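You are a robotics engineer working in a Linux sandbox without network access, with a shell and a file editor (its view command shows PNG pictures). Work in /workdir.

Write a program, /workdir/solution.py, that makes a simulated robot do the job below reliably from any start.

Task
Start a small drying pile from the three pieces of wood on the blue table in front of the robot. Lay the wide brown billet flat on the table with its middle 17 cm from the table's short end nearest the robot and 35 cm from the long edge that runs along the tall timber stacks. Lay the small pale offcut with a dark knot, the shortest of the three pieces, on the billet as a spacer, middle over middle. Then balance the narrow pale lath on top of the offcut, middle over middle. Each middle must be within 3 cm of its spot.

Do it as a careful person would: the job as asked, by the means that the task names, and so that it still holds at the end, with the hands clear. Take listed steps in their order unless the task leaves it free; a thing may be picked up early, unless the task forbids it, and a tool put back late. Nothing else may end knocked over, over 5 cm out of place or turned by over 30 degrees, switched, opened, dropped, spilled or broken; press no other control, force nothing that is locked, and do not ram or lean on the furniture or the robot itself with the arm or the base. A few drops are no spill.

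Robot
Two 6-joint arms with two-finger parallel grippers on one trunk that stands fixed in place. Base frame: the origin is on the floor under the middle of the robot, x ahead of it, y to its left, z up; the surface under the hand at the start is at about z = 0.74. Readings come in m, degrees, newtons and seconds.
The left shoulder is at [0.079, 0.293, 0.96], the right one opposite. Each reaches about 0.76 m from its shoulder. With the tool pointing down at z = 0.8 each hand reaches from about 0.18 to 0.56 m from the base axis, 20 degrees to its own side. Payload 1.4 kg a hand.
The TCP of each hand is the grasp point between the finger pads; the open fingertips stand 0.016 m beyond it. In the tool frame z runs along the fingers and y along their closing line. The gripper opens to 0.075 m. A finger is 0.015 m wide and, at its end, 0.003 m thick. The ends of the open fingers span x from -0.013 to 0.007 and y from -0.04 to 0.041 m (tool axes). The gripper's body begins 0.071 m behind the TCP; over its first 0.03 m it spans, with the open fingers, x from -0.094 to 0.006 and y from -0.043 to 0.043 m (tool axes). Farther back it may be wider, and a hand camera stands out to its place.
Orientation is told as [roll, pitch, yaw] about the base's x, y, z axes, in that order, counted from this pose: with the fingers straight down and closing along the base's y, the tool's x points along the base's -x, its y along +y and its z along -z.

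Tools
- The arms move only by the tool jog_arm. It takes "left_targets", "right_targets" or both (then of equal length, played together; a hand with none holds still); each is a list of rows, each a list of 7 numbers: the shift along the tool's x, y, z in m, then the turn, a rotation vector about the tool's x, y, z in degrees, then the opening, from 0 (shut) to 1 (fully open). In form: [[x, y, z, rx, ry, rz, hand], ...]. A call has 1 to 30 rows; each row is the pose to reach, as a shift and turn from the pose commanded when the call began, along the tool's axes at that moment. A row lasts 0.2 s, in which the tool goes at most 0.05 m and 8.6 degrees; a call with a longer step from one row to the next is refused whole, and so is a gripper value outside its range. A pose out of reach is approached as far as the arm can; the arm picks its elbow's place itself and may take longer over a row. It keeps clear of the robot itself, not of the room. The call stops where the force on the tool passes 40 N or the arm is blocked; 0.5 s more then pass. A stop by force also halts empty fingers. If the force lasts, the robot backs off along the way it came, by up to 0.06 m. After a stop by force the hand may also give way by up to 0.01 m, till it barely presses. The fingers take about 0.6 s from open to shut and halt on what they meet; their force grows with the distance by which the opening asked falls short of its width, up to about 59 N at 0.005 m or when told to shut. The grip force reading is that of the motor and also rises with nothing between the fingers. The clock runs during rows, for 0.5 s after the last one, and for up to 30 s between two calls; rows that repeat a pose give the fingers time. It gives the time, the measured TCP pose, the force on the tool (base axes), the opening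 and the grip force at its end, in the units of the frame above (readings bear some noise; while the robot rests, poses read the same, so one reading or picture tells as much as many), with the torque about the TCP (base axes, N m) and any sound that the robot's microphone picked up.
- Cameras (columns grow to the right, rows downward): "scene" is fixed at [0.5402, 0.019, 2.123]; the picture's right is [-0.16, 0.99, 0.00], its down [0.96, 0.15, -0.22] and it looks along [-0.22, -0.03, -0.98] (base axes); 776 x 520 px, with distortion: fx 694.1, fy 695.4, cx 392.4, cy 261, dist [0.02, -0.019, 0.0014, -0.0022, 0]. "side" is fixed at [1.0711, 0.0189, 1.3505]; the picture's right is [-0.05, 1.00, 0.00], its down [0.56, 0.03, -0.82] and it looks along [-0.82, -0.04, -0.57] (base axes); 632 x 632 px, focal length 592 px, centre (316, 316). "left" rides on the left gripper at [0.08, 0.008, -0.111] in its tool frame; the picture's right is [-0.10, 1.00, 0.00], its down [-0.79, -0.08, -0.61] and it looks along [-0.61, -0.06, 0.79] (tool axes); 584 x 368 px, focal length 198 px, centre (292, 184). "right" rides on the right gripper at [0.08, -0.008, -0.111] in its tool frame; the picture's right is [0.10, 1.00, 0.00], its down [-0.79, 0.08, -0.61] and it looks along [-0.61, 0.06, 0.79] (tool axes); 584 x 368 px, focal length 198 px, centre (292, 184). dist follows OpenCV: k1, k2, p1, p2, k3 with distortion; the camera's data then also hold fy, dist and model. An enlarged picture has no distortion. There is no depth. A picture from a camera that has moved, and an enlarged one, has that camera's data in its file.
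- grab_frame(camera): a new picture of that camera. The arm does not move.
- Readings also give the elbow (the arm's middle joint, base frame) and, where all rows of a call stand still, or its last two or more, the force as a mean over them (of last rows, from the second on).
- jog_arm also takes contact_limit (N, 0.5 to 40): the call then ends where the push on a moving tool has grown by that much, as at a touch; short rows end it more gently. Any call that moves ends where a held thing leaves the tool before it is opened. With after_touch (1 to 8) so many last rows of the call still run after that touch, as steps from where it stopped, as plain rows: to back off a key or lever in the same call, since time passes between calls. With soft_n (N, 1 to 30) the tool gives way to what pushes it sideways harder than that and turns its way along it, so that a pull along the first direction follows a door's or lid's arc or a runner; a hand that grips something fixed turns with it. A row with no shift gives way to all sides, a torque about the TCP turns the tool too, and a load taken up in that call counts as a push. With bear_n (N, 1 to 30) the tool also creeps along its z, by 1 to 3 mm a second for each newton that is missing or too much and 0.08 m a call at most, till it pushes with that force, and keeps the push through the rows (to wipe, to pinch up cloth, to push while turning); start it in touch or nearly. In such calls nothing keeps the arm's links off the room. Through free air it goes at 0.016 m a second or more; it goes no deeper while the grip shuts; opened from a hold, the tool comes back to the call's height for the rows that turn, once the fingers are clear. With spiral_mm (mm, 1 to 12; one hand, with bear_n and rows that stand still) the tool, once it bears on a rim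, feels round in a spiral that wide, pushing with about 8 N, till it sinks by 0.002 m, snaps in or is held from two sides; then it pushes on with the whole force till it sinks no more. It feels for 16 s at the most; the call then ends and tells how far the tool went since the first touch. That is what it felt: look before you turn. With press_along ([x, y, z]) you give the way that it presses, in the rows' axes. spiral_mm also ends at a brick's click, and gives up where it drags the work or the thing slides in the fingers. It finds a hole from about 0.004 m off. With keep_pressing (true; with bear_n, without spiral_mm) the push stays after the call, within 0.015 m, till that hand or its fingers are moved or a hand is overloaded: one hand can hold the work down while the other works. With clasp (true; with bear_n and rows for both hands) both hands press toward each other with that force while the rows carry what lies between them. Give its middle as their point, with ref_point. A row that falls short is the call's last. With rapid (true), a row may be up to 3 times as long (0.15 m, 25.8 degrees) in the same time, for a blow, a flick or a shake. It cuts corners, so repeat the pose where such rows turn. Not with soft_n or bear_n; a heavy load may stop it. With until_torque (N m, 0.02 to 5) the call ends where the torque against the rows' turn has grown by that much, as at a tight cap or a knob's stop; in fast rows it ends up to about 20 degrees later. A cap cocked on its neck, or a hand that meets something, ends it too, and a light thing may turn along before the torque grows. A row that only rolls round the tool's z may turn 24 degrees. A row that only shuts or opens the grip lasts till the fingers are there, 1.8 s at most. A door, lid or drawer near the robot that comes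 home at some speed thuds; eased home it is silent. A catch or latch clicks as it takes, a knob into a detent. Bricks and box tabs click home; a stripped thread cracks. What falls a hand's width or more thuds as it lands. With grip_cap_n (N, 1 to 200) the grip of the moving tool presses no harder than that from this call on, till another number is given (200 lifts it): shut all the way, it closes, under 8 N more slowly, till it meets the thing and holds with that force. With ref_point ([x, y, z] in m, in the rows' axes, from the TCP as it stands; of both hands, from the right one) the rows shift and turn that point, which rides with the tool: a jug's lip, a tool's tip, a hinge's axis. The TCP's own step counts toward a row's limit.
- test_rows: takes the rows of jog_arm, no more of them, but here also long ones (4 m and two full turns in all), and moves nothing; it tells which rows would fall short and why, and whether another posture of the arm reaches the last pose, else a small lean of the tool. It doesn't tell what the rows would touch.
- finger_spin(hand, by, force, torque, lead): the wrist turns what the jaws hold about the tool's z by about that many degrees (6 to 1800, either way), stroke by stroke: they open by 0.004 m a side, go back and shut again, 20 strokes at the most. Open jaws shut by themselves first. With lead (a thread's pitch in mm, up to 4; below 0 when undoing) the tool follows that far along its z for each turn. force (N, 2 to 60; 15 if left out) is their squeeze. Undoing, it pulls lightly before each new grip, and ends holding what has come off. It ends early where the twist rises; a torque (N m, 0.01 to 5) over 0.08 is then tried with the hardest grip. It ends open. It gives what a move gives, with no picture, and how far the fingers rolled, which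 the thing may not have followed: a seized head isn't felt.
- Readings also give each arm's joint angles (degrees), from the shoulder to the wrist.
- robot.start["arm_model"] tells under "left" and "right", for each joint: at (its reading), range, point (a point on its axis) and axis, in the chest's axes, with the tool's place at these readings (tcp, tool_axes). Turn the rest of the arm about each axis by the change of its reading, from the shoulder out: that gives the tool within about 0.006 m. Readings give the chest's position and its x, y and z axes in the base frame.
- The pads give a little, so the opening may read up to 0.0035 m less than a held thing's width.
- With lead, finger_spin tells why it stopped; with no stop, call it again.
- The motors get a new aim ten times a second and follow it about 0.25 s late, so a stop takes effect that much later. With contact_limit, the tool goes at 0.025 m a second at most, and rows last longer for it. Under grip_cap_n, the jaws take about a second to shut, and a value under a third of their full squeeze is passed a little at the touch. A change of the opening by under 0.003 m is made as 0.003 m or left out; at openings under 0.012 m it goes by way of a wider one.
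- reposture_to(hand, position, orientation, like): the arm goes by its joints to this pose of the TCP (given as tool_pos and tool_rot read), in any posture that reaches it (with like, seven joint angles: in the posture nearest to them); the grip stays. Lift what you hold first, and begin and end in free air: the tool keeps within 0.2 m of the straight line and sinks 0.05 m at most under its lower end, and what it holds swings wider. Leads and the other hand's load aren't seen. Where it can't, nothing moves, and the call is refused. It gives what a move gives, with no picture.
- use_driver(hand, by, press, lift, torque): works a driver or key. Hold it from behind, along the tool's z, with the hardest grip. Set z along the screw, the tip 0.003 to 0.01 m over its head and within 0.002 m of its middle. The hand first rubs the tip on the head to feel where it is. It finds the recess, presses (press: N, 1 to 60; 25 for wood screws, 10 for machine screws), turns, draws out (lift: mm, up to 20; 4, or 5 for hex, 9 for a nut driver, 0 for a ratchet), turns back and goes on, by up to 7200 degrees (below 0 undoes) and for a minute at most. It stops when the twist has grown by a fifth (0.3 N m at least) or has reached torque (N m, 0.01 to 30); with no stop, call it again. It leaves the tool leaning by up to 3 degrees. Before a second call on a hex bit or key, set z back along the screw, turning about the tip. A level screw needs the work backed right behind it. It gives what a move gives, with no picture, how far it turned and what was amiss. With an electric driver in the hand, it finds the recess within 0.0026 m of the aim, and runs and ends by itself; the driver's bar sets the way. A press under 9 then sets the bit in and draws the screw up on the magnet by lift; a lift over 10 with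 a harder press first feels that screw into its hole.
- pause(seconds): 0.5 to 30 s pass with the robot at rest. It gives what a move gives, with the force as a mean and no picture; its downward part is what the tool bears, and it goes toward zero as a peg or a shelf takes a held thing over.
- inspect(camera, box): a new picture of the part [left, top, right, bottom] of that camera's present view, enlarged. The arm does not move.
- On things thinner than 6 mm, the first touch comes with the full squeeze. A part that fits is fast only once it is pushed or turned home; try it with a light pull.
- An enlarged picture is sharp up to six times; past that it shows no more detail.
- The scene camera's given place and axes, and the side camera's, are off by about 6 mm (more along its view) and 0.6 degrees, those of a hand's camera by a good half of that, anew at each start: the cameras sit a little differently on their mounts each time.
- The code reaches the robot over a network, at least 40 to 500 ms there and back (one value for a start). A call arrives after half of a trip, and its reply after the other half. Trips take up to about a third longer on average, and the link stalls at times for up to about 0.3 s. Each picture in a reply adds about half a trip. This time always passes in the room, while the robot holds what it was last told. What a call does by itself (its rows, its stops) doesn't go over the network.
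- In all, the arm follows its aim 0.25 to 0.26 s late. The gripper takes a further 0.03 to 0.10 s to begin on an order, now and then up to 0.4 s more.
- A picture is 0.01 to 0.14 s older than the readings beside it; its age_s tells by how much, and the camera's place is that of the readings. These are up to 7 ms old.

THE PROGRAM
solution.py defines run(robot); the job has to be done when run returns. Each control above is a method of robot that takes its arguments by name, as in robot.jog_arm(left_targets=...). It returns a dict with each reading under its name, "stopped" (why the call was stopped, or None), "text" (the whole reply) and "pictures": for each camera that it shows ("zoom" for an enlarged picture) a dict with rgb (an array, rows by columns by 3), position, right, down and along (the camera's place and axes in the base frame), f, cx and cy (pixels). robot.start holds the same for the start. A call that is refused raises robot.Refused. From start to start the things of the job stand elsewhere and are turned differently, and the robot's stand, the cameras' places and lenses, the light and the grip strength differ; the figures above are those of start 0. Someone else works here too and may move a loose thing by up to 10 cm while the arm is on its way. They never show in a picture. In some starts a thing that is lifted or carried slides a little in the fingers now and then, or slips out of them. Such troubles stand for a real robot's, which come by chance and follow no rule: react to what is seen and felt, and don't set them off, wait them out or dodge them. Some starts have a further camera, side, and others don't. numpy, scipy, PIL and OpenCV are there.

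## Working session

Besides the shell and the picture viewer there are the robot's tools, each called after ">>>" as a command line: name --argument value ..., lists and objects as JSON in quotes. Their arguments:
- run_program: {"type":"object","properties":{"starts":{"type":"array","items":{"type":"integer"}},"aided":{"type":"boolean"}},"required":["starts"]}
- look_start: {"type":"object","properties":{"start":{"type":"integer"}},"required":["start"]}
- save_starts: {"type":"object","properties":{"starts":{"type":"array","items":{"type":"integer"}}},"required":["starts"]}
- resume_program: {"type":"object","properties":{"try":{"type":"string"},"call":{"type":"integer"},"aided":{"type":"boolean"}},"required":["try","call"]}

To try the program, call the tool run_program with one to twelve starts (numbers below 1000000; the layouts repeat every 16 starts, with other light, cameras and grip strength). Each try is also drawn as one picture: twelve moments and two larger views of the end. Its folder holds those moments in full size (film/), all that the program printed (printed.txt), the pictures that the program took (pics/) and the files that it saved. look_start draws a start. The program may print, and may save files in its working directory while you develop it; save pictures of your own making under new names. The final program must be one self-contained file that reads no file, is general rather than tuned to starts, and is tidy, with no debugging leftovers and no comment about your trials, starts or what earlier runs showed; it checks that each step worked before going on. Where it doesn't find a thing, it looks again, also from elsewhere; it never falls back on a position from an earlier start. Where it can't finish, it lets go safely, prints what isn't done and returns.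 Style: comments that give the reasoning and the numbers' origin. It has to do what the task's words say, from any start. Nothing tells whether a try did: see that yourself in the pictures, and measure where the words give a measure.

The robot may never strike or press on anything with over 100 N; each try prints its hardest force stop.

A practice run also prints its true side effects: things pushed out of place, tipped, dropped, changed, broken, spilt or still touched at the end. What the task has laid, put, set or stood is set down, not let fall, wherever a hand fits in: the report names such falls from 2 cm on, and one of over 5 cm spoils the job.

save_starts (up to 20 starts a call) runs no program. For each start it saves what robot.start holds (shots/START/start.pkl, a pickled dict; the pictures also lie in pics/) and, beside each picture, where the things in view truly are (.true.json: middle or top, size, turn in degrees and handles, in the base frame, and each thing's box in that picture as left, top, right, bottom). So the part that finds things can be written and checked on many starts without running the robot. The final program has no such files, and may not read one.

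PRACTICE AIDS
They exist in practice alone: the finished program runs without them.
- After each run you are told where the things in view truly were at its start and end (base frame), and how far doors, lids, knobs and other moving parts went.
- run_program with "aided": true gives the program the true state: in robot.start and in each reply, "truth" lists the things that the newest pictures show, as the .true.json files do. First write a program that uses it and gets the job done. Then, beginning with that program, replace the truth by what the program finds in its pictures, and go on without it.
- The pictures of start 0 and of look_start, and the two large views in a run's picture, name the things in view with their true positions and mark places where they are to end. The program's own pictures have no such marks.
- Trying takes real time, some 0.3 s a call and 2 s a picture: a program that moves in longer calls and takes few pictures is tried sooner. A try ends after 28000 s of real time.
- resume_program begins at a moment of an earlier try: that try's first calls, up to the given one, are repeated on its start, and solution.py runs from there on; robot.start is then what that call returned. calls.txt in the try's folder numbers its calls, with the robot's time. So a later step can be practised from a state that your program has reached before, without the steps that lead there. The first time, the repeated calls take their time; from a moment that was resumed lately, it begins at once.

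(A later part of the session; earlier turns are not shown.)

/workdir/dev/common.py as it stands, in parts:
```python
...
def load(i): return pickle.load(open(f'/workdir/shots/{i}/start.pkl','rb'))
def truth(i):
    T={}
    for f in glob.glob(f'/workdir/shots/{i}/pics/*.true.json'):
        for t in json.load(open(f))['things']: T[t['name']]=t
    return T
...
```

```bash
cd /workdir; ls; ls dev runs; cat dev/part1.py
```

```text
dev
pics
runs
shots
solution.py
start0
dev:
col.py
common.py
err1.pkl
err1.py
explib.py
fit0.py
part1.py
t_table.py
tips.py

runs:
002_start9
003_start9
004_start9
006_start2
006_start4
006_start5
007_start0
007_start1
007_start10
007_start11
007_start12
007_start13
007_start14
007_start15
007_start3
007_start6
007_start8
007_start9
"""Start a drying pile: billet on the table, offcut across it, lath on top.

The program goes round one loop: park the arms, survey the table from above,
and do the first step of the job that does not hold yet.  A piece that was
moved, slipped or came to lie badly is thus simply taken up again.

All poses are 4 x 4 matrices in the base frame as the scene camera sees it.
A piece's x runs along its length and its z up through its thickness.
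"""
import itertools

import cv2
import numpy as np
from numpy.linalg import inv, norm
from scipy.ndimage import map_coordinates
from scipy.optimize import linprog
from scipy.spatial import ConvexHull
from scipy.spatial.transform import Rotation

# ------------------------------------------------------------------ the job

# From the bottom of the pile up: length, mean width and thickness.
SIZES = {"billet": np.array([0.440, 0.0635, 0.018]),
         "offcut": np.array([0.130, 0.0465, 0.023]),
         "lath": np.array([0.344, 0.0385, 0.022])}
TABLE_Z = 0.74
FROM_NEAR_END, FROM_STACK_EDGE = 0.17, 0.35
# Half of the 3 cm allowed: the rest covers the error of measuring, and the lath
# needs its middle well within the 2.3 cm half-width of the offcut under it.
TOLERANCE = 0.015

# ---------------------------------------------------------------- the robot

DOWN = np.diag([-1.0, 1.0, -1.0, 1.0])  # the tool at roll = pitch = yaw = 0
FULL_OPENING = 0.075
# The plate that carries the arms overhangs the table's near end.
PLATE_FRONT, PLATE_TOP, PLATE_BOTTOM, PLATE_HALF_WIDTH = 0.16, 0.85, 0.80, 0.44
# Tool frame, y counted outward from a finger's pad.  The finger is a wedge from
# its 3 mm tip back to the slide; the outline is what the hand camera sees of it.
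FINGER = np.array([[0.007, 0, 0.016], [-0.008, 0, 0.016], [0.007, 0.003, 0.016],
                   [-0.008, 0.003, 0.016], [0.007, 0, -0.071], [-0.08, 0, -0.071],
                   [0.007, 0.028, -0.06], [-0.08, 0.028, -0.071]])
FINGER_OUTLINE = np.array([[-0.020, 0, -0.002], [-0.005, 0, 0.016], [0.006, 0, 0.016],
                           [0.006, 0.003, 0.016], [0.006, 0.009, -0.012]])
HAND_BODY = np.array(list(itertools.product((-0.094, 0.007), (-0.06, 0.06), (-0.068, -0.11))))
CAMERA_RADIUS = 0.02


class Setback(Exception):
    """A step did not go as planned; the table has to be surveyed again."""


# ----------------------------------------------------------------- geometry

CORNERS = np.array(list(itertools.product((-1.0, 1.0), repeat=3)))
OUTLINE = np.array([[1.0, 1, 0], [-1, 1, 0], [-1, -1, 0], [1, -1, 0]])


def frame(position=(0, 0, 0), yaw=0.0, pitch=0.0, roll=0.0):
    pose = np.eye(4)
    pose[:3, :3] = Rotation.from_euler("xyz", [roll, pitch, yaw], degrees=True).as_matrix()
    pose[:3, 3] = position
    return pose


def step(change):
    """The pose given by a shift and a rotation vector (radians)."""
    pose = np.eye(4)
    pose[:3, :3] = cv2.Rodrigues(np.asarray(change[3:], float))[0]
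    pose[:3, 3] = change[:3]
    return pose


def change_from(start, end):
    """Shift and rotation vector (radians) from start to end, in start's axes."""
    relative = inv(start) @ end
    return np.r_[relative[:3, 3], Rotation.from_matrix(relative[:3, :3]).as_rotvec()]


def between(start, end, share):
    return start @ step(share * change_from(start, end))


def shifted(pose, shift):
    moved = pose.copy()
    moved[:3, 3] += shift
    return moved


def raised(pose, height):
    return shifted(pose, (0, 0, height))


def apply(pose, points):
    return points @ pose[:3, :3].T + pose[:3, 3]


def unit(vectors):
    return vectors / norm(vectors, axis=-1, keepdims=True)


def yaw_of(pose):
    return np.degrees(np.arctan2(pose[1, 0], pose[0, 0]))


def apart(a, b):
    """Distance between two poses as seen from above."""
    return norm(a[:2, 3] - b[:2, 3])


def is_level(pose):
    return pose[2, 2] > np.cos(np.radians(1.0))


def lying(name, place, yaw, on=TABLE_Z):
    """The pose of a piece that lies flat on a surface of the given height."""
    return frame((place[0], place[1], on + SIZES[name][2] / 2), yaw)


def corners(name, pose):
    return apply(pose, CORNERS * SIZES[name] / 2)


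def top_of(name, pose):
    return corners(name, pose)[:, 2].max()


def footprint(name, pose, grow=0.0):
    return apply(pose, OUTLINE * (SIZES[name] / 2 + grow))[:, :2]


def gap(a, b):
    """The widest lane between two footprints; below zero where they overlap."""
    axes = unit(np.array([a[1] - a[0], a[2] - a[1], b[1] - b[0], b[2] - b[1]])).T
    a, b = a @ axes, b @ axes
    return np.maximum(a.min(0) - b.max(0), b.min(0) - a.max(0)).max()


def overlap(a, b):
    """The corners of the area that two footprints share."""
    area, shared = cv2.intersectConvexConvex(a.astype(np.float32), b.astype(np.float32))
    return shared.reshape(-1, 2).astype(float) if area > 0 else np.empty((0, 2))


def distance_to(name, pose, points):
    """How near the points come to a piece."""
    return norm(np.maximum(abs(apply(inv(pose), points)) - SIZES[name] / 2, 0), axis=1).min()


def solid(points):
    """The faces of the convex body round the points, for use with blocks()."""
    return np.unique(ConvexHull(points).equations.round(6), axis=0)


def blocks(body, eye, points):
    """For each point, whether the convex body lies between it and the eye."""
    slope = (points - eye) @ body[:, :3].T
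    slope[slope == 0] = 1e-12
    crossing = -(body[:, :3] @ eye + body[:, 3]) / slope
    enter = np.where(slope < 0, crossing, 0).max(-1, initial=0)
    leave = np.where(slope > 0, crossing, 1).min(-1, initial=1)
    return enter < leave


def fingers(shape, opening):
    """A finger's points for both fingers, at that opening."""
    return [(shape + (0, opening / 2, 0)) * (1, side, 1) for side in (1, -1)]


# ----------------------------------------------------------------- pictures

class View:
    """A picture with its camera, the bodies that hide things in it, and its colours."""

    def __init__(self, picture, pose=None, screens=()):
        self.picture, self.screens = picture, list(screens)
        self.pose = camera_pose(picture) if pose is None else pose
        self.rgb = cv2.GaussianBlur(picture["rgb"].astype(np.float32), (0, 0), 0.6)
        red, blue = np.log(self.rgb[..., 0] + 8), np.log(self.rgb[..., 2] + 8)
        # Red over blue is the same in light and shade: near -0.9 on the table,
        # 0 on the lath, 0.2 on the offcut and 0.45 on the billet.
        self.warmth = red - blue
        # Some brightness added parts wood (about 2) from the table's dark
        # chipped rim (1.2) as well as from its paint (0.6).
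        self.wood = self.warmth + 0.35 * red
        self.pale = blue - 2 * self.warmth

    @property
    def eye(self):
        return self.pose[:3, 3]

    def pixels(self, points):
        """Columns and rows of the points; far outside for those not ahead."""
        local = apply(inv(self.pose), points)
        depth = np.maximum(local[..., 2], 1e-6)
        x, y = local[..., 0] / depth, local[..., 1] / depth
        # The lens polynomial folds back far outside the picture, so cap its radius.
        r2 = np.minimum(x * x + y * y, 1.0)
        k1, k2, p1, p2, k3 = self.picture.get("dist", np.zeros(5))
        gain = 1 + r2 * (k1 + r2 * (k2 + r2 * k3))
        xc, yc = np.clip(x, -1, 1), np.clip(y, -1, 1)
        x, y = (x * gain + 2 * p1 * xc * yc + p2 * (r2 + 2 * xc * xc),
                y * gain + 2 * p2 * xc * yc + p1 * (r2 + 2 * yc * yc))
        lens = self.picture
        return np.stack([lens["f"] * x + lens["cx"] - 0.5,
                         lens.get("fy", lens["f"]) * y + lens["cy"] - 0.5], -1)

    def read(self, image, points):
        columns, rows = np.moveaxis(self.pixels(points), -1, 0)
        return map_coordinates(image, [rows, columns], order=1, mode="nearest")

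    def sees(self, points, bodies=()):
        pixels = self.pixels(points)
        seen = ((pixels > 1) & (pixels < np.array(self.pale.shape[::-1]) - 2)).all(-1)
        for body in [*self.screens, *bodies]:
            seen[seen] = ~blocks(body, self.eye, points[seen])
        return seen

    def at_height(self, points, height):
        """Where the lines of sight through the points meet that height."""
        rays = points - self.eye
        return self.eye + rays * (height - self.eye[2]) / np.minimum(rays[..., 2:], -1e-6)


def camera_pose(picture):
    pose = np.eye(4)
    axes = np.transpose([picture["right"], picture["down"], picture["along"]])
    pose[:3, :3] = Rotation.from_matrix(axes).as_matrix()
    pose[:3, 3] = picture["position"]
    return pose


def grid(xs, ys, height):
    x, y = np.meshgrid(xs, ys, indexing="ij")
    return np.stack([x, y, np.full_like(x, height)], -1)


def find_mount(picture, mount, opening):
    """Correct a hand camera's place on its hand by where it sees the fingers.

    The given place is some 3 mm off, and the billet leaves the open jaws only
    5 mm a side.  The shift that puts the outline on the sharpest edges wins.
    """
    view = View(picture, mount)
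    colour = np.log(view.rgb + 20)
    points, across = [], []
    for outline in fingers(FINGER_OUTLINE, opening):
        for a, b in zip(outline, outline[1:]):
            count = max(2, int(norm(b - a) / 0.0015))
            line = a + np.outer((np.arange(count) + 0.5) / count, b - a)
            points.append(line)
            across.append(0.0007 * unit(np.cross(line - view.eye, b - a)))
    points, across = np.vstack(points), np.vstack(across)
    best = np.zeros(3)
    for spacing, count in ((0.001, 8), (0.00025, 4)):
        shifts = best + spacing * np.array(list(itertools.product(range(-count, count + 1), repeat=3)))
        moved = points - shifts[:, None]
        contrast = norm([view.read(channel, moved + across) - view.read(channel, moved - across)
                         for channel in np.moveaxis(colour, -1, 0)], axis=0)
        best = shifts[np.sqrt(contrast).sum(1).argmax()]
    return shifted(mount, best)


# ------------------------------------------------- finding table and pieces

RIM = 0.004  # the paint comes no nearer to the table's edges than this


class Table:
    """The table top: the pose of its near right corner, and its width."""

    def __init__(self, pose, width):
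        self.pose, self.width = pose, width

    def inset(self, points):
        """How far inside the near end and the long edges the points lie."""
        local = (points[..., :2] - self.pose[:2, 3]) @ self.pose[:2, :2]
        return np.minimum(local[..., 0], np.minimum(local[..., 1], self.width - local[..., 1]))

    def stacks_on_left(self, views):
        """Whether more timber shows beyond the left long edge than beyond the right."""
        timber = []
        for beyond in (self.width + np.arange(0.1, 0.6, 0.02), -np.arange(0.1, 0.6, 0.02)):
            points = apply(self.pose, grid(np.arange(0, 1.5, 0.02), beyond, 0))
            timber.append(sum((view.sees(points) & (view.read(view.wood, points) > 1.9)).sum()
                              for view in views))
        return timber[0] > timber[1]


def find_table(view):
    """The table as the narrowest strip that holds all its blue paint, or None."""
    points = grid(np.arange(0, 1.0, 0.002), np.arange(-0.9, 0.9, 0.002), TABLE_Z)
    seen = view.sees(points)
    blue = seen & (view.read(view.warmth, points) < -0.5) & (view.read(view.rgb[..., 2], points) > 55)
    _, labels, stats, _ = cv2.connectedComponentsWithStats(blue.astype(np.uint8))
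    if len(stats) < 2:
        return None
    paint = points[labels == 1 + stats[1:, cv2.CC_STAT_AREA].argmax()][:, :2]
    if len(paint) < 20000:  # a patch of less than 0.08 square metres is no table
        return None
    rim = np.c_[paint[ConvexHull(paint).vertices], np.zeros(len(ConvexHull(paint).vertices))]
    yaw = min(np.arange(-30, 30, 0.1), key=lambda a: np.ptp(apply(frame(yaw=-a), rim)[:, 1]))
    local = apply(frame(yaw=-yaw), rim)
    corner = (local[:, 0].min() - RIM, local[:, 1].min() - RIM, TABLE_Z)
    table = Table(frame(yaw=yaw) @ frame(corner), np.ptp(local[:, 1]) + 2 * RIM)
    # The paint has to end at the table's edges, not at the picture's.
    probes = apply(table.pose, np.array([[0.0, table.width / 2, 0], [0.15, -0.01, 0],
                                         [0.15, table.width + 0.01, 0]]))
    return table if View(view.picture, view.pose).sees(probes).all() else None


CELL = 0.003
# View.pale of each piece, counted from that of the lath, the palest.
PALENESS = {"billet": -1.45, "offcut": -0.5, "lath": 0.0}


def best_rectangle(name, inside, around):
    """Cell and yaw at which a piece's rectangle collects the most of both maps."""
    length, width = SIZES[name][:2] / 2
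    reach = int(length / CELL) + 8
    cells = grid(*[np.arange(-reach, reach + 1) * CELL] * 2, 0)

    def match(yaw):
        local = abs(apply(frame(yaw=-yaw), cells))
        outside = np.maximum(local[..., 0] - length, local[..., 1] - width)
        body = np.clip(0.5 - outside / CELL, 0, 1)
        ring = np.clip(2 - abs(outside - 0.007) / CELL, 0, 1)
        score = sum(cv2.filter2D(image, -1, (kernel / kernel.sum()).astype(np.float32),
                                 borderType=cv2.BORDER_CONSTANT)
                    for image, kernel in ((inside, body), (around, 0.5 * ring)))
        return score.max(), np.unravel_index(score.argmax(), score.shape), yaw

    coarse = max(match(yaw) for yaw in range(0, 180, 4))[2]
    return max(match(coarse + turn) for turn in range(-3, 4))[1:]


def find_pieces(view, table):
    """The poses of those pieces that the view shows, stacked or not."""
    height = TABLE_Z + 0.02
    points = apply(table.pose, grid(np.arange(-0.12, 0.9, CELL),
                                    np.arange(-0.12, table.width + 0.12, CELL), height - TABLE_Z))
    seen = view.sees(points) & (table.inset(view.at_height(points, TABLE_Z)) > -0.005)
    wood = seen & (view.read(view.wood, points) > 1.65)
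    if wood.sum() < 300:  # less than half of the smallest piece
        return {}
    # The lath is a quarter of all the wood and never lies covered for long, so the
    # palest tenth gives its colour under whatever light and colour cast.
    pale = view.read(view.pale, points)
    pale -= np.percentile(pale[wood], 90)
    kind = np.argmin([abs(pale - value) for value in PALENESS.values()], axis=0)

    def covered(name, pose, grow):
        return (abs(apply(inv(pose), points))[..., :2] < SIZES[name][:2] / 2 + grow).all(-1)

    tops, claimed = {}, np.zeros_like(wood)
    for name in ("lath", "billet", "offcut"):
        own = wood & (kind == list(PALENESS).index(name))
        if name == "offcut":
            # Its colour lies between the others', so let it have all that they leave.
            own = wood & (own | ~claimed)
            if "lath" in tops:
                own &= ~covered("lath", tops["lath"], 0.003)
        # Other wood may be lying on this piece, whereas bare table rules it out.
        inside = np.select([own, wood, seen], [1.0, 0.4, -1.0]).astype(np.float32)
        cell, yaw = best_rectangle(name, inside, -own.astype(np.float32))
        top = frame(points[cell], yaw_of(table.pose) + yaw)
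        area = covered(name, top, 0)
        if own[area].mean() > 0.25 and (seen & ~wood)[area].mean() < 0.25:
            tops[name] = top
            claimed |= covered(name, top, 0.01)

    # Where two rectangles overlap, the piece whose colour shows lies on top.
    over = dict.fromkeys(tops, 0)
    for a, b in itertools.combinations(tops, 2):
        shared = covered(a, tops[a], -0.004) & covered(b, tops[b], -0.004) & wood
        if shared.any():
            colour = np.median(pale[shared])
            over[min((a, b), key=lambda name: abs(colour - PALENESS[name]))] += 1
    poses = {}
    for name in sorted(tops, key=lambda name: (over[name], list(SIZES).index(name))):
        place, yaw = tops[name][:3, 3], yaw_of(tops[name])
        below = dict(poses) if over[name] else {}
        for _ in range(2):  # a piece that lies higher is seen farther from the camera's foot
            poses[name] = resting(name, place, yaw, below)
            place = view.at_height(place, poses[name][2, 3] + SIZES[name][2] / 2)
    return poses


def resting(name, place, yaw, below):
    """How a piece comes to lie at that place on the table and the pieces below it.

    Its underside is the plane that is lowest under its middle and yet passes over
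    every point that could bear it.  That makes it lie flat where its middle is
    borne, and lean where it is not.
    """
    flat = lying(name, place, yaw)
    outline = footprint(name, flat)
    bearing = [np.c_[outline, np.full(4, TABLE_Z)]]
    for other, pose in below.items():
        shared = overlap(outline, footprint(other, pose, -0.002))
        top = apply(pose, np.array([0, 0, SIZES[other][2] / 2]))
        bearing.append(np.c_[shared, top[2] - (shared - top[:2]) @ pose[:2, 2] / pose[2, 2]])
    x, y, z = apply(inv(frame((place[0], place[1], 0), yaw)), np.vstack(bearing)).T
    height, along, across = linprog([1, 0, 0], A_ub=-np.c_[np.ones_like(x), x, y], b_ub=-z,
                                    bounds=(None, None)).x
    return lying(name, place, yaw, height) @ frame(pitch=-np.degrees(np.arctan(along)),
                                                   roll=np.degrees(np.arctan(across)))


# -------------------------------------------------- fitting boxes to edges

def silhouette(name, pose, eye):
    """Points every 6 mm along a piece's silhouette, with their edges' directions.

    Both are in the piece's frame.  An edge belongs to the silhouette if just
    one of its two faces is turned to the eye.
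    """
    half, eye = SIZES[name] / 2, apply(inv(pose), eye)
    points, directions = [np.empty((0, 3))], [np.empty((0, 3))]
    for axis, (i, j) in enumerate(((1, 2), (0, 2), (0, 1))):
        for si, sj in itertools.product((-1, 1), repeat=2):
            if (si * eye[i] > half[i]) != (sj * eye[j] > half[j]):
                count = int(2 * half[axis] / 0.006)
                line = np.zeros((count, 3))
                line[:, axis] = (2 * (np.arange(count) + 0.5) / count - 1) * half[axis]
                line[:, i], line[:, j] = si * half[i], sj * half[j]
                points.append(line)
                directions.append(np.tile(np.eye(3)[axis], (count, 1)))
    return np.vstack(points), np.vstack(directions)


class Edges:
    """Where a piece's outline shows in a view, within reach of where it is expected.

    Each edge that is found gives a plane through the camera, in which the
    piece's point has to lie.
    """

    def __init__(self, view, name, poses, table, reach):
        pose = poses[name]
        others = {other: solid(corners(other, poses[other])) for other in poses if other != name}
        local, directions = silhouette(name, pose, view.eye)
        points, tangents = apply(pose, local), directions @ pose[:3, :3].T
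        outward = unit(np.cross(points - view.eye, tangents))
        outward *= np.sign(np.sum(outward * (points - pose[:3, 3]), 1))[:, None]
        # The floor is too like the lath in colour, so use only edges against the table.
        behind = view.at_height(points + 0.003 * outward, TABLE_Z)
        usable = (table.inset(behind) > 0.004) & view.sees(points, others.values())
        usable &= view.sees(points + 0.004 * outward, others.values())
        local, directions, points, tangents, outward, behind = (
            array[usable] for array in (local, directions, points, tangents, outward, behind))
        pixel = 1e-3 / norm(view.pixels(points + 1e-3 * outward) - view.pixels(points), axis=1)

        # Profiles across the edge in half pixels, scaled to fall by 1 at a clean edge.
        half = int(min(2 * reach / pixel.min(initial=1.0), 120)) + 8
        offsets = np.outer(pixel / 2, np.arange(-half, half + 1))
        across = points[:, None] + offsets[..., None] * outward[:, None]
        wood = np.clip(view.read(view.wood, across), 0.9, 1.9)
        profile = wood.copy()
        for other, body in others.items():
            backed = blocks(body, view.eye, behind)
            profile[backed] = (view.read(view.pale, across[backed])
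                               / (PALENESS[name] - PALENESS[other]))
        fall = cv2.filter2D(profile, -1, np.array([[1, 1, 1, 1, 0, -1, -1, -1, -1]]) / 4,
                            borderType=cv2.BORDER_REPLICATE) if len(points) else profile
        is_wood = np.roll(wood, 4, axis=1) > 1.55
        within = abs(offsets) <= reach + pixel[:, None]
        score = np.where(is_wood & within, np.minimum(fall, 1.5) - 0.2 * abs(offsets) / reach, 0)
        pick = (np.arange(len(points)), score.argmax(1))
        found = across[pick]
        sharp = (score[pick] > 0.3) & view.sees(found + 3 * pixel[:, None] * outward)

        self.expected_ends = directions[:, 0] == 0
        self.ends, self.local = self.expected_ends[sharp], local[sharp]
        self.normals = unit(np.cross(found - view.eye, tangents))[sharp] @ view.pose[:3, :3]
        # Sawn edges wander by a millimetre, and pictures are good to half a pixel.
        self.noise = np.hypot(0.001, pixel[sharp] / 2)

    def misses(self, camera, pose):
        return np.sum(self.normals * apply(inv(camera) @ pose, self.local), 1)


def fit(views, table, model, spread, reach):
    """Adjust a model until the pieces' outlines lie on their edges in all views.

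    model(x) gives the cameras' poses and the pieces' poses; spread tells how far
    from zero each number of x is likely to be.  Returns x and the names of the
    pieces whose outline should show but does not.
    """
    x = np.zeros(len(spread))
    while True:
        cameras, poses = model(x * spread)
        for view, camera in zip(views, cameras):
            view.pose = camera
        edges = {(index, name): Edges(view, name, poses, table, reach)
                 for index, view in enumerate(views) for name in poses}
        noise = np.concatenate([edge.noise for edge in edges.values()])

        def misses(x):
            cameras, poses = model(x * spread)
            return np.concatenate([edge.misses(cameras[index], poses[name])
                                   for (index, name), edge in edges.items()])

        miss = misses(x)
        slopes = np.transpose([misses(x + 0.01 * axis) - miss for axis in np.eye(len(x))]) / 0.01
        change = np.zeros_like(x)
        for _ in range(6):
            # Far misses are other edges and count less.  Neighbouring points share
            # their errors, so about eight of them make one measurement.
            scale = np.hypot(noise, reach / 5)
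            weight = 1 / (8 * noise ** 2) / (1 + ((miss + slopes @ change) / scale) ** 2) ** 2
            normal = slopes.T @ (weight[:, None] * slopes) + np.eye(len(x))
            change = -np.linalg.solve(normal, slopes.T @ (weight * miss) + x)
        x += change
        if reach <= 0.004:
            break
        reach = max(0.004, 0.6 * reach)

    cameras, poses = model(x * spread)
    counts = {name: np.zeros((2, 2)) for name in poses}
    for (index, name), edge in edges.items():
        close = abs(edge.misses(cameras[index], poses[name])) < 3 * edge.noise
        for end in (0, 1):
            counts[name][end] += (edge.expected_ends == end).sum(), (close & (edge.ends == end)).sum()
    # Sides and ends count apart, or a shift along the length would pass unseen.
    astray = {name for name, ((sides, on_sides), (ends, on_ends)) in counts.items()
              if (sides >= 12 and on_sides < 0.4 * sides) or (ends >= 6 and on_ends < 0.25 * ends)}
    fit.counts = counts
    return x * spread, astray
```

```bash
cd /workdir; cat dev/common.py dev/explib.py dev/t_table.py; cat solution.py
```

```text
import pickle, json, glob, cv2, numpy as np
def load(i): return pickle.load(open(f'/workdir/shots/{i}/start.pkl','rb'))
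def truth(i):
    T={}
    for f in glob.glob(f'/workdir/shots/{i}/pics/*.true.json'):
        for t in json.load(open(f))['things']: T[t['name']]=t
    return T
def KD(p):
    return np.array([[p['f'],0,p['cx']],[0,p.get('fy',p['f']),p['cy']],[0,0,1.]]), np.array(p.get('dist',np.zeros(5)),float)
def proj(p,X):
    K,D=KD(p); R=np.array([p['right'],p['down'],p['along']])
    Y=(np.asarray(X,float).reshape(-1,3)-p['position'])@R.T
    return cv2.projectPoints(Y,np.zeros(3),np.zeros(3),K,D)[0].reshape(-1,2)
def ray(p,uv):
    K,D=KD(p); R=np.array([p['right'],p['down'],p['along']])
    n=cv2.undistortPoints(np.array(uv,float).reshape(-1,1,2),K,D).reshape(-1,2)
    return np.c_[n,np.ones(len(n))]@R
def tri(obs):
    A=np.zeros((3,3));b=np.zeros(3)
    for p,uv in obs:
        d=ray(p,uv)[0];d/=np.linalg.norm(d);M=np.eye(3)-np.outer(d,d);A+=M;b+=M@p['position']
    return np.linalg.solve(A,b)
def ortho(p,z,x0=0,x1=1.1,y0=-0.7,y1=0.6,res=0.002):
    xs=np.arange(x0,x1,res);ys=np.arange(y0,y1,res)
    X,Y=np.meshgrid(xs,ys,indexing='ij')
    uv=proj(p,np.c_[X.ravel(),Y.ravel(),np.full(X.size,z)]).reshape(*X.shape,2).astype(np.float32)
    return cv2.remap(p['rgb'],uv[...,0],uv[...,1],cv2.INTER_LINEAR)
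def montage(ims,path,cols=3,W=640,H=420,labels=None):
    out=[]
    for i,im in enumerate(ims):
        h,w=im.shape[:2]; sc=min(W/w,H/h)
        im=cv2.resize(im,None,fx=sc,fy=sc,interpolation=cv2.INTER_AREA); o=np.zeros((H,W,3),np.uint8); o[:im.shape[0],:im.shape[1]]=im[:H,:W]
        if labels: cv2.putText(o,str(labels[i]),(5,18),0,0.6,(255,255,0),2)
        out.append(o)
    while len(out)%cols: out.append(out[0]*0)
    cv2.imwrite(path,np.vstack([np.hstack(out[r:r+cols]) for r in range(0,len(out),cols)])[...,::-1])
import numpy as np, pickle, time
from scipy.spatial.transform import Rotation as Rot
DOWN=np.diag([-1.,1,-1])
def Rof(rpy): return Rot.from_euler('xyz',rpy,degrees=True).as_matrix()@DOWN
def rpy(R): return Rot.from_matrix(R@DOWN).as_euler('xyz',degrees=True)
def pose(s,h): return np.array(s[h+'_tool_pos']),Rof(s[h+'_tool_rot'])
def rows(s,h,p,R,g,n=None,step=0.04,hold=1):
    p0,R0=pose(s,h); d=R0.T@(np.array(p)-p0); r=Rot.from_matrix(R0.T@R).as_rotvec(degrees=True)
    if n is None: n=max(1,int(np.ceil(max(np.linalg.norm(d)/step,np.linalg.norm(r)/8))))
    return [[*map(float,d*min(k,n)/n),*map(float,r*min(k,n)/n),g] for k in range(1,n+1+hold)]
def show(s,h): print(h,s['clock'],s[h+'_tool_pos'],s[h+'_tool_rot'],'F',s[h+'_force'],'w',s[h+'_grip_width'],s[h+'_grip_force'],'q',s[h+'_joint angles'],s['stopped'])
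from common import *
import time
exec(open('part1.py').read())
np.set_printoptions(precision=1,suppress=True,linewidth=170)
NM={'wide wooden billet':'billet','wooden offcut':'offcut','short pale lath':'lath'}
for i in (0,1,3,6,8,9,10,11,12,13,14,15):
    L=pickle.load(open(f'/workdir/runs/007_start{i}/log.pkl','rb')); T=truth(i)
    t0=time.time(); v=View(L[0][3]['pictures']['scene']); tb=find_table(v); t1=time.time(); P=find_pieces(v,tb); t2=time.time()
    names=list(P)
    sp=np.tile([.005,.005,1e-4,1e-4,1e-4,.03],len(P))
    cam=v.pose
    model=lambda x:([cam],{n:P[n]@step(x[6*k:6*k+6]) for k,n in enumerate(names)})
    x,astray=fit([v],tb,model,sp,0.012); Q=model(x)[1]; t3=time.time()
    e={NM[n]:Q[NM[n]][:2,3]-T[n]['centre'][:2] for n in NM}; m=np.mean(list(e.values()),0)
    g=apply(tb.pose,np.array([.17,.35,0]))[:2]-T['far table top']['top'][:2]
    s=load(i)
    print(i,'w %.3f yaw %.1f'%(tb.width,yaw_of(tb.pose)),'shift',m*1000,'goal',(g-m)*1000,[ (e[n]-m)*1000 for n in e],np.array([(yaw_of(Q[n])+45)%90-45 for n in e]),astray,
      tb.stacks_on_left([View(s['pictures'][c]) for c in('scene','left','right')]),'t %.1f %.1f %.1f'%(t1-t0,t2-t1,t3-t2))
    print('     ',{n:c.astype(int).tolist() for n,c in fit.counts.items()}, abs(x.reshape(3,6)[:,:2]).max()*1000)
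import numpy as np, pickle, time
from scipy.spatial.transform import Rotation as Rot
DOWN=np.diag([-1.,1,-1])
def Rof(rpy): return Rot.from_euler('xyz',rpy,degrees=True).as_matrix()@DOWN
def rpy(R): return Rot.from_matrix(R@DOWN).as_euler('xyz',degrees=True)
def pose(s,h): return np.array(s[h+'_tool_pos']),Rof(s[h+'_tool_rot'])
def rows(s,h,p,R,g,n=None,step=0.04,hold=1):
    p0,R0=pose(s,h); d=R0.T@(np.array(p)-p0); r=Rot.from_matrix(R0.T@R).as_rotvec(degrees=True)
    if n is None: n=max(1,int(np.ceil(max(np.linalg.norm(d)/step,np.linalg.norm(r)/8))))
    return [[*map(float,d*min(k,n)/n),*map(float,r*min(k,n)/n),g] for k in range(1,n+1+hold)]
def show(s,h): print(h,s['clock'],s[h+'_tool_pos'],s[h+'_tool_rot'],'F',s[h+'_force'],'w',s[h+'_grip_width'],s[h+'_grip_force'],'q',s[h+'_joint angles'],s['stopped'])
def run(robot):
    s=robot.start; log=[]
    def snap(s,c,tag):
        a=robot.grab_frame(camera=c); log.append((tag,c,{k:v for k,v in s.items() if k!='pictures'},a)); return a
    s=robot.jog_arm(left_targets=rows(s,'left',[0.26,0.53,0.93],Rof([0,0,-30]),1,n=16),right_targets=rows(s,'right',[0.26,-0.53,0.93],Rof([0,0,30]),1,n=16))
    for c in ('scene','left','right'): snap(s,c,'park')
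    for h in ('left','right'):
        a=robot.inspect(camera=h,box=[212,125,372,226]); log.append(('tips',h,s,a))
    pickle.dump(log,open('log.pkl','wb'))
```

```bash
cd /workdir; ls start0/pics; python3 -c "
import pickle
s=pickle.load(open('shots/0/start.pkl','rb'))
print(s.keys())
print(s['arm_model'])
for c,p in s['pictures'].items(): print(c,{k:v for k,v in p.items() if k!='rgb'})
"; cat shots/0/pics/000_scene.true.json
```

```text
000_left.json
000_left.png
000_right.json
000_right.png
000_scene.json
000_scene.png
000_side.json
000_side.png
dict_keys(['stopped', 'text', 'clock', 'left_tool_pos', 'left_tool_rot', 'left_force', 'left_ft_torque', 'left_grip_width', 'left_grip_force', 'left_joint angles', 'left_elbow', 'right_tool_pos', 'right_tool_rot', 'right_force', 'right_ft_torque', 'right_grip_width', 'right_grip_force', 'right_joint angles', 'right_elbow', 'chest position', 'chest axes', 'pictures', 'arm_model'])
{'left': {'at': [19.29, 17.9, 0.0, 88.76, 73.3, 90.41, 19.37], 'range': [[-148.0, 173.0], [-88.0, 118.0], [0.0, 0.0], [2.0, 175.0], [-88.0, 88.0], [2.0, 178.0], [-118.0, 118.0]], 'point': [[0.06, 0.3, -0.0409], [0.0789, 0.2934, 0.0], [0.0789, 0.2934, 0.0], [0.1555, 0.2666, 0.2512], [0.3932, 0.1833, 0.2385], [0.4306, 0.1703, 0.1645], [0.3934, 0.1836, 0.1292]], 'axis': [[0.0, 0.0, -1.0], [0.3303, 0.9439, 0.0], [0.0, 0.0, 0.0], [0.3303, 0.9439, 0.0], [0.3303, 0.9439, 0.0], [0.9439, -0.3303, 0.0006], [-0.0029, -0.0066, 1.0]], 'slides': [False, False, False, False, False, False, False], 'tcp': [0.3498, 0.1844, -0.002], 'tool_axes': [[-1.0, -0.0015, -0.0029], [-0.0015, 1.0, 0.0066], [0.0029, 0.0066, -1.0]]}, 'right': {'at': [19.59, 18.46, 0.0, 90.14, 71.23, 89.63, 19.44], 'range': [[-148.0, 173.0], [-88.0, 118.0], [0.0, 0.0], [2.0, 175.0], [-88.0, 88.0],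 [2.0, 178.0], [-118.0, 118.0]], 'point': [[0.06, -0.3, -0.0409], [0.0788, -0.2933, 0.0], [0.0788, -0.2933, 0.0], [0.1576, -0.2652, 0.2504], [0.3944, -0.181, 0.2291], [0.4318, -0.1677, 0.1552], [0.3946, -0.1807, 0.1198]], 'axis': [[0.0, 0.0, 1.0], [-0.3353, 0.9421, 0.0], [0.0, 0.0, 0.0], [-0.3353, 0.9421, 0.0], [-0.3353, 0.9421, 0.0], [-0.9421, -0.3353, -0.003], [0.0006, 0.0071, -1.0]], 'slides': [False, False, False, False, False, False, False], 'tcp': [0.3507, -0.1798, -0.0112], 'tool_axes': [[-1.0, -0.0027, -0.0007], [-0.0027, 1.0, 0.0071], [0.0006, 0.0071, -1.0]]}}
scene {'position': array([0.5402, 0.019 , 2.123 ]), 'right': array([-0.1584,  0.9874,  0.    ]), 'down': array([ 0.9633,  0.1545, -0.2194]), 'along': array([-0.2166, -0.0347, -0.9756]), 'f': 694.1, 'cx': 392.4, 'cy': 261.0, 'fy': 695.4, 'dist': array([ 0.02  , -0.019 ,  0.0014, -0.0022,  0.    ]), 'model': 'radial', 'age_s': 0.053}
right {'position': array([ 0.2715, -0.1897,  1.0592]), 'right': array([-0.0993,  0.995 ,  0.0069]), 'down': array([0.7853, 0.0741, 0.6147]), 'along': array([ 0.6111,  0.0664, -0.7887]), 'f': 198.3, 'cx': 292.0, 'cy': 184.0, 'age_s': 0.029}
left {'position': array([0.2697, 0.192 , 1.0709]), 'right': array([0.0969, 0.9953, 0.007 ]), 'down': array([ 0.7841, -0.0807,  0.6153]), 'along': array([ 0.6129, -0.0541, -0.7883]), 'f': 198.3, 'cx': 292.0, 'cy': 184.0, 'age_s': 0.035}
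side {'position': array([1.0711, 0.0189, 1.3505]), 'right': array([-0.0452,  0.999 ,  0.    ]), 'down': array([ 0.5645,  0.0255, -0.825 ]), 'along': array([-0.8242, -0.0373, -0.5651]), 'f': 591.7, 'cx': 316.0, 'cy': 316.0, 'age_s': 0.098}
{"time_s": 0.0, "things": [{"name": "wide wooden billet", "centre": [0.228, 0.066, 0.749], "size": [0.065, 0.44, 0.018], "yaw": -180.0, "tilt": 0, "foot_top_z": [0.74, 0.758], "box": [327, 231, 544, 298]}, {"name": "far table top", "top": [0.37, -0.03, 0.74], "size": [0.64, 0.3], "yaw": 90.0}, {"name": "wooden offcut", "centre": [0.412, 0.29, 0.751], "size": [0.048, 0.13, 0.023], "yaw": 90.0, "tilt": 0, "foot_top_z": [0.74, 0.763], "box": [520, 340, 554, 408]}, {"name": "short pale lath", "centre": [0.44, -0.293, 0.751], "size": [0.04, 0.344, 0.022], "yaw": 90.0, "tilt": 0, "foot_top_z": [0.74, 0.762], "box": [212, 260, 266, 430]}]}
```

View /workdir/start0/pics/000_scene.png

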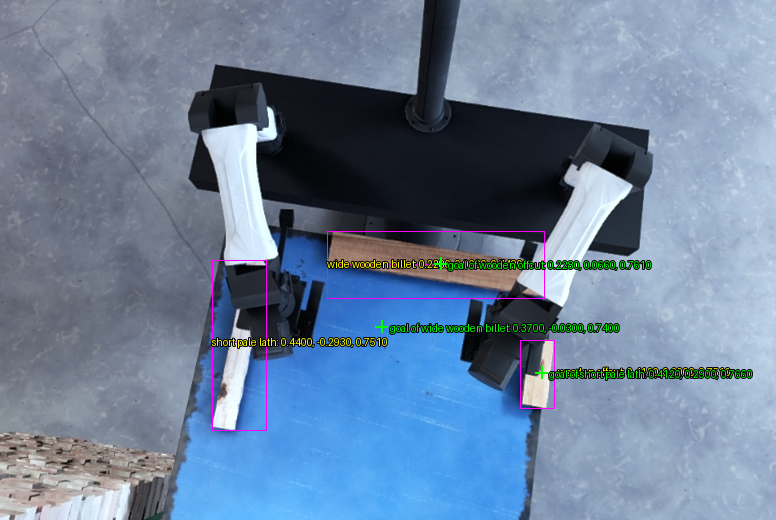

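View /workdir/start0/pics/000_side.png

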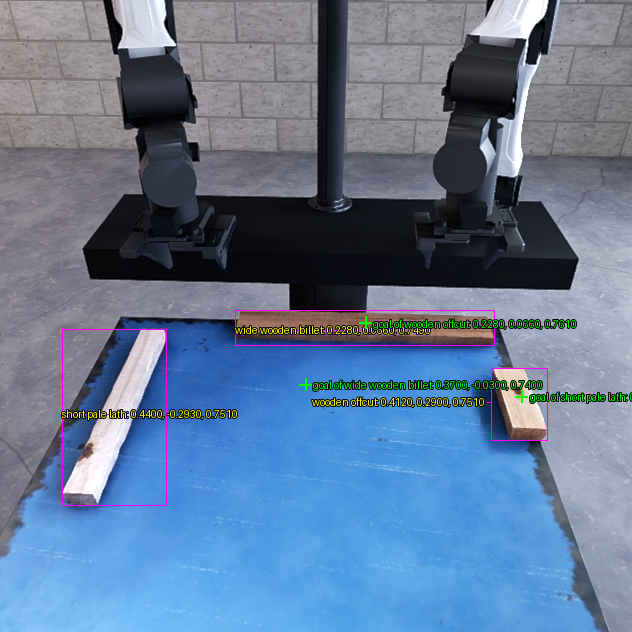

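```bash
cd /workdir/dev; python3 -c "
from common import *
for i in range(40):
    T=truth(i)
    print(i,'goal',T['far table top']['top'][:2],[ (k[:6],T[k]['centre'][:2],T[k]['yaw']) for k in ('wide wooden billet','wooden offcut','short pale lath') if k in T], [k for k in T if k not in ('wide wooden billet','wooden offcut','short pale lath','far table top')])
" | head -22; cat tips.py | head -60
```

```text
0 goal [0.37, -0.03] [('wide w', [0.228, 0.066], -180.0), ('wooden', [0.412, 0.29], 90.0), ('short ', [0.44, -0.293], 90.0)] []
1 goal [0.32, -0.08] [('wide w', [0.311, 0.023], 180.0), ('wooden', [0.464, 0.176], 90.0), ('short ', [0.456, -0.27], 90.0)] []
2 goal [0.37, -0.03] [('wide w', [0.271, -0.037], 180.0), ('wooden', [0.341, 0.233], 90.0), ('short ', [0.429, -0.297], 90.0)] []
3 goal [0.37, -0.13] [('wide w', [0.235, -0.136], 180.0), ('wooden', [0.261, 0.174], 90.0), ('short ', [0.467, -0.302], 90.0)] []
4 goal [0.42, -0.03] [('wide w', [0.357, 0.035], 180.0), ('wooden', [0.471, 0.266], 90.0), ('short ', [0.538, -0.29], 90.0)] []
5 goal [0.42, -0.08] [('wide w', [0.368, -0.003], 180.0), ('wooden', [0.478, 0.229], 90.0), ('short ', [0.527, -0.365], 90.0)] []
6 goal [0.37, -0.13] [('wide w', [0.248, -0.122], 180.0), ('wooden', [0.313, 0.162], 90.0), ('short ', [0.437, -0.423], 90.0)] []
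7 goal [0.37, -0.08] [('wide w', [0.268, -0.035], 180.0), ('wooden', [0.347, 0.237], 90.0), ('short ', [0.515, -0.356], 90.0)] []
8 goal [0.37, -0.08] [('wide w', [0.405, -0.008], 180.0), ('wooden', [0.52, 0.179], 90.0), ('short ', [0.69, -0.29], 90.0)] []
9 goal [0.32, -0.08] [('wide w', [0.186, -0.086], 180.0), ('wooden', [0.332, 0.193], 90.0), ('short ', [0.346, -0.366], 90.0)] []
10 goal [0.47, 0.02] [('wide w', [0.34, 0.1], 180.0), ('wooden', [0.463, 0.282], 90.0), ('short ', [0.609, -0.277], 90.0)] []
11 goal [0.37, -0.08] [('wide w', [0.241, 0.027], 180.0), ('wooden', [0.456, 0.238], 90.0), ('short ', [0.505, -0.358], 90.0)] []
12 goal [0.37, -0.08] [('wide w', [0.261, -0.041], 180.0), ('wooden', [0.294, 0.219], 90.0), ('short ', [0.444, -0.393], 90.0)] []
13 goal [0.42, -0.03] [('wide w', [0.317, -0.018], 180.0), ('wooden', [0.425, 0.264], 90.0), ('short ', [0.569, -0.161], 90.0)] []
14 goal [0.37, -0.08] [('wide w', [0.241, -0.055], 180.0), ('wooden', [0.341, 0.24], 90.0), ('short ', [0.509, -0.394], 90.0)] []
15 goal [0.37, -0.08] [('wide w', [0.235, -0.031], 180.0), ('wooden', [0.433, 0.197], 90.0), ('short ', [0.518, -0.247], 90.0)] []
16 goal [0.37, -0.03] [('wide w', [0.228, 0.066], -180.0), ('wooden', [0.412, 0.29], 90.0), ('short ', [0.44, -0.293], 90.0)] []
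17 goal [0.32, -0.08] [('wide w', [0.311, 0.023], 180.0), ('wooden', [0.464, 0.176], 90.0), ('short ', [0.456, -0.27], 90.0)] []
18 goal [0.37, -0.03] [('wide w', [0.271, -0.037], -180.0), ('wooden', [0.341, 0.233], 90.0), ('short ', [0.429, -0.297], 90.0)] []
19 goal [0.37, -0.13] [('wide w', [0.235, -0.136], 180.0), ('wooden', [0.261, 0.174], 90.0), ('short ', [0.467, -0.302], 90.0)] []
20 goal [0.42, -0.03] [('wide w', [0.357, 0.035], 180.0), ('wooden', [0.471, 0.266], 90.0), ('short ', [0.538, -0.29], 90.0)] []
21 goal [0.42, -0.08] [('wide w', [0.368, -0.003], 180.0), ('wooden', [0.478, 0.229], 90.0), ('short ', [0.527, -0.365], 90.0)] []
from fit0 import *
np.set_printoptions(precision=1,suppress=True,linewidth=160)
L=pickle.load(open('/workdir/runs/007_start3/log.pkl','rb'))
_,h,s,a=L[4]; p=a['pictures']['zoom']; P,R=pose(s,h)
def back(uv,ax,val):
    d=ray(p,uv)@R; e=R.T@(p['position']-P); t=(val-e[ax])/d[:,ax]; return e+t[:,None]*d
im=cv2.GaussianBlur(p['rgb'],(0,0),1).astype(float)
dark=(im[...,2]<62)
for v in list(range(132,160,4))+list(range(160,330,15)):
    xs=np.nonzero(dark[v,440:])[0]+440
    if len(xs): print(v,xs[0],xs[-1],back([[xs[0]-.5,v]],1,0.0375)[0]*1000,back([[xs[-1]+.5,v]],0,0.006)[0]*1000)
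cv2.imwrite('/workdir/pics/o.png',cv2.resize(np.clip(p['rgb'][80:330,:][:,np.r_[20:170,434:584]]*2.0,0,255).astype(np.uint8),None,fx=2,fy=2)[...,::-1])
```

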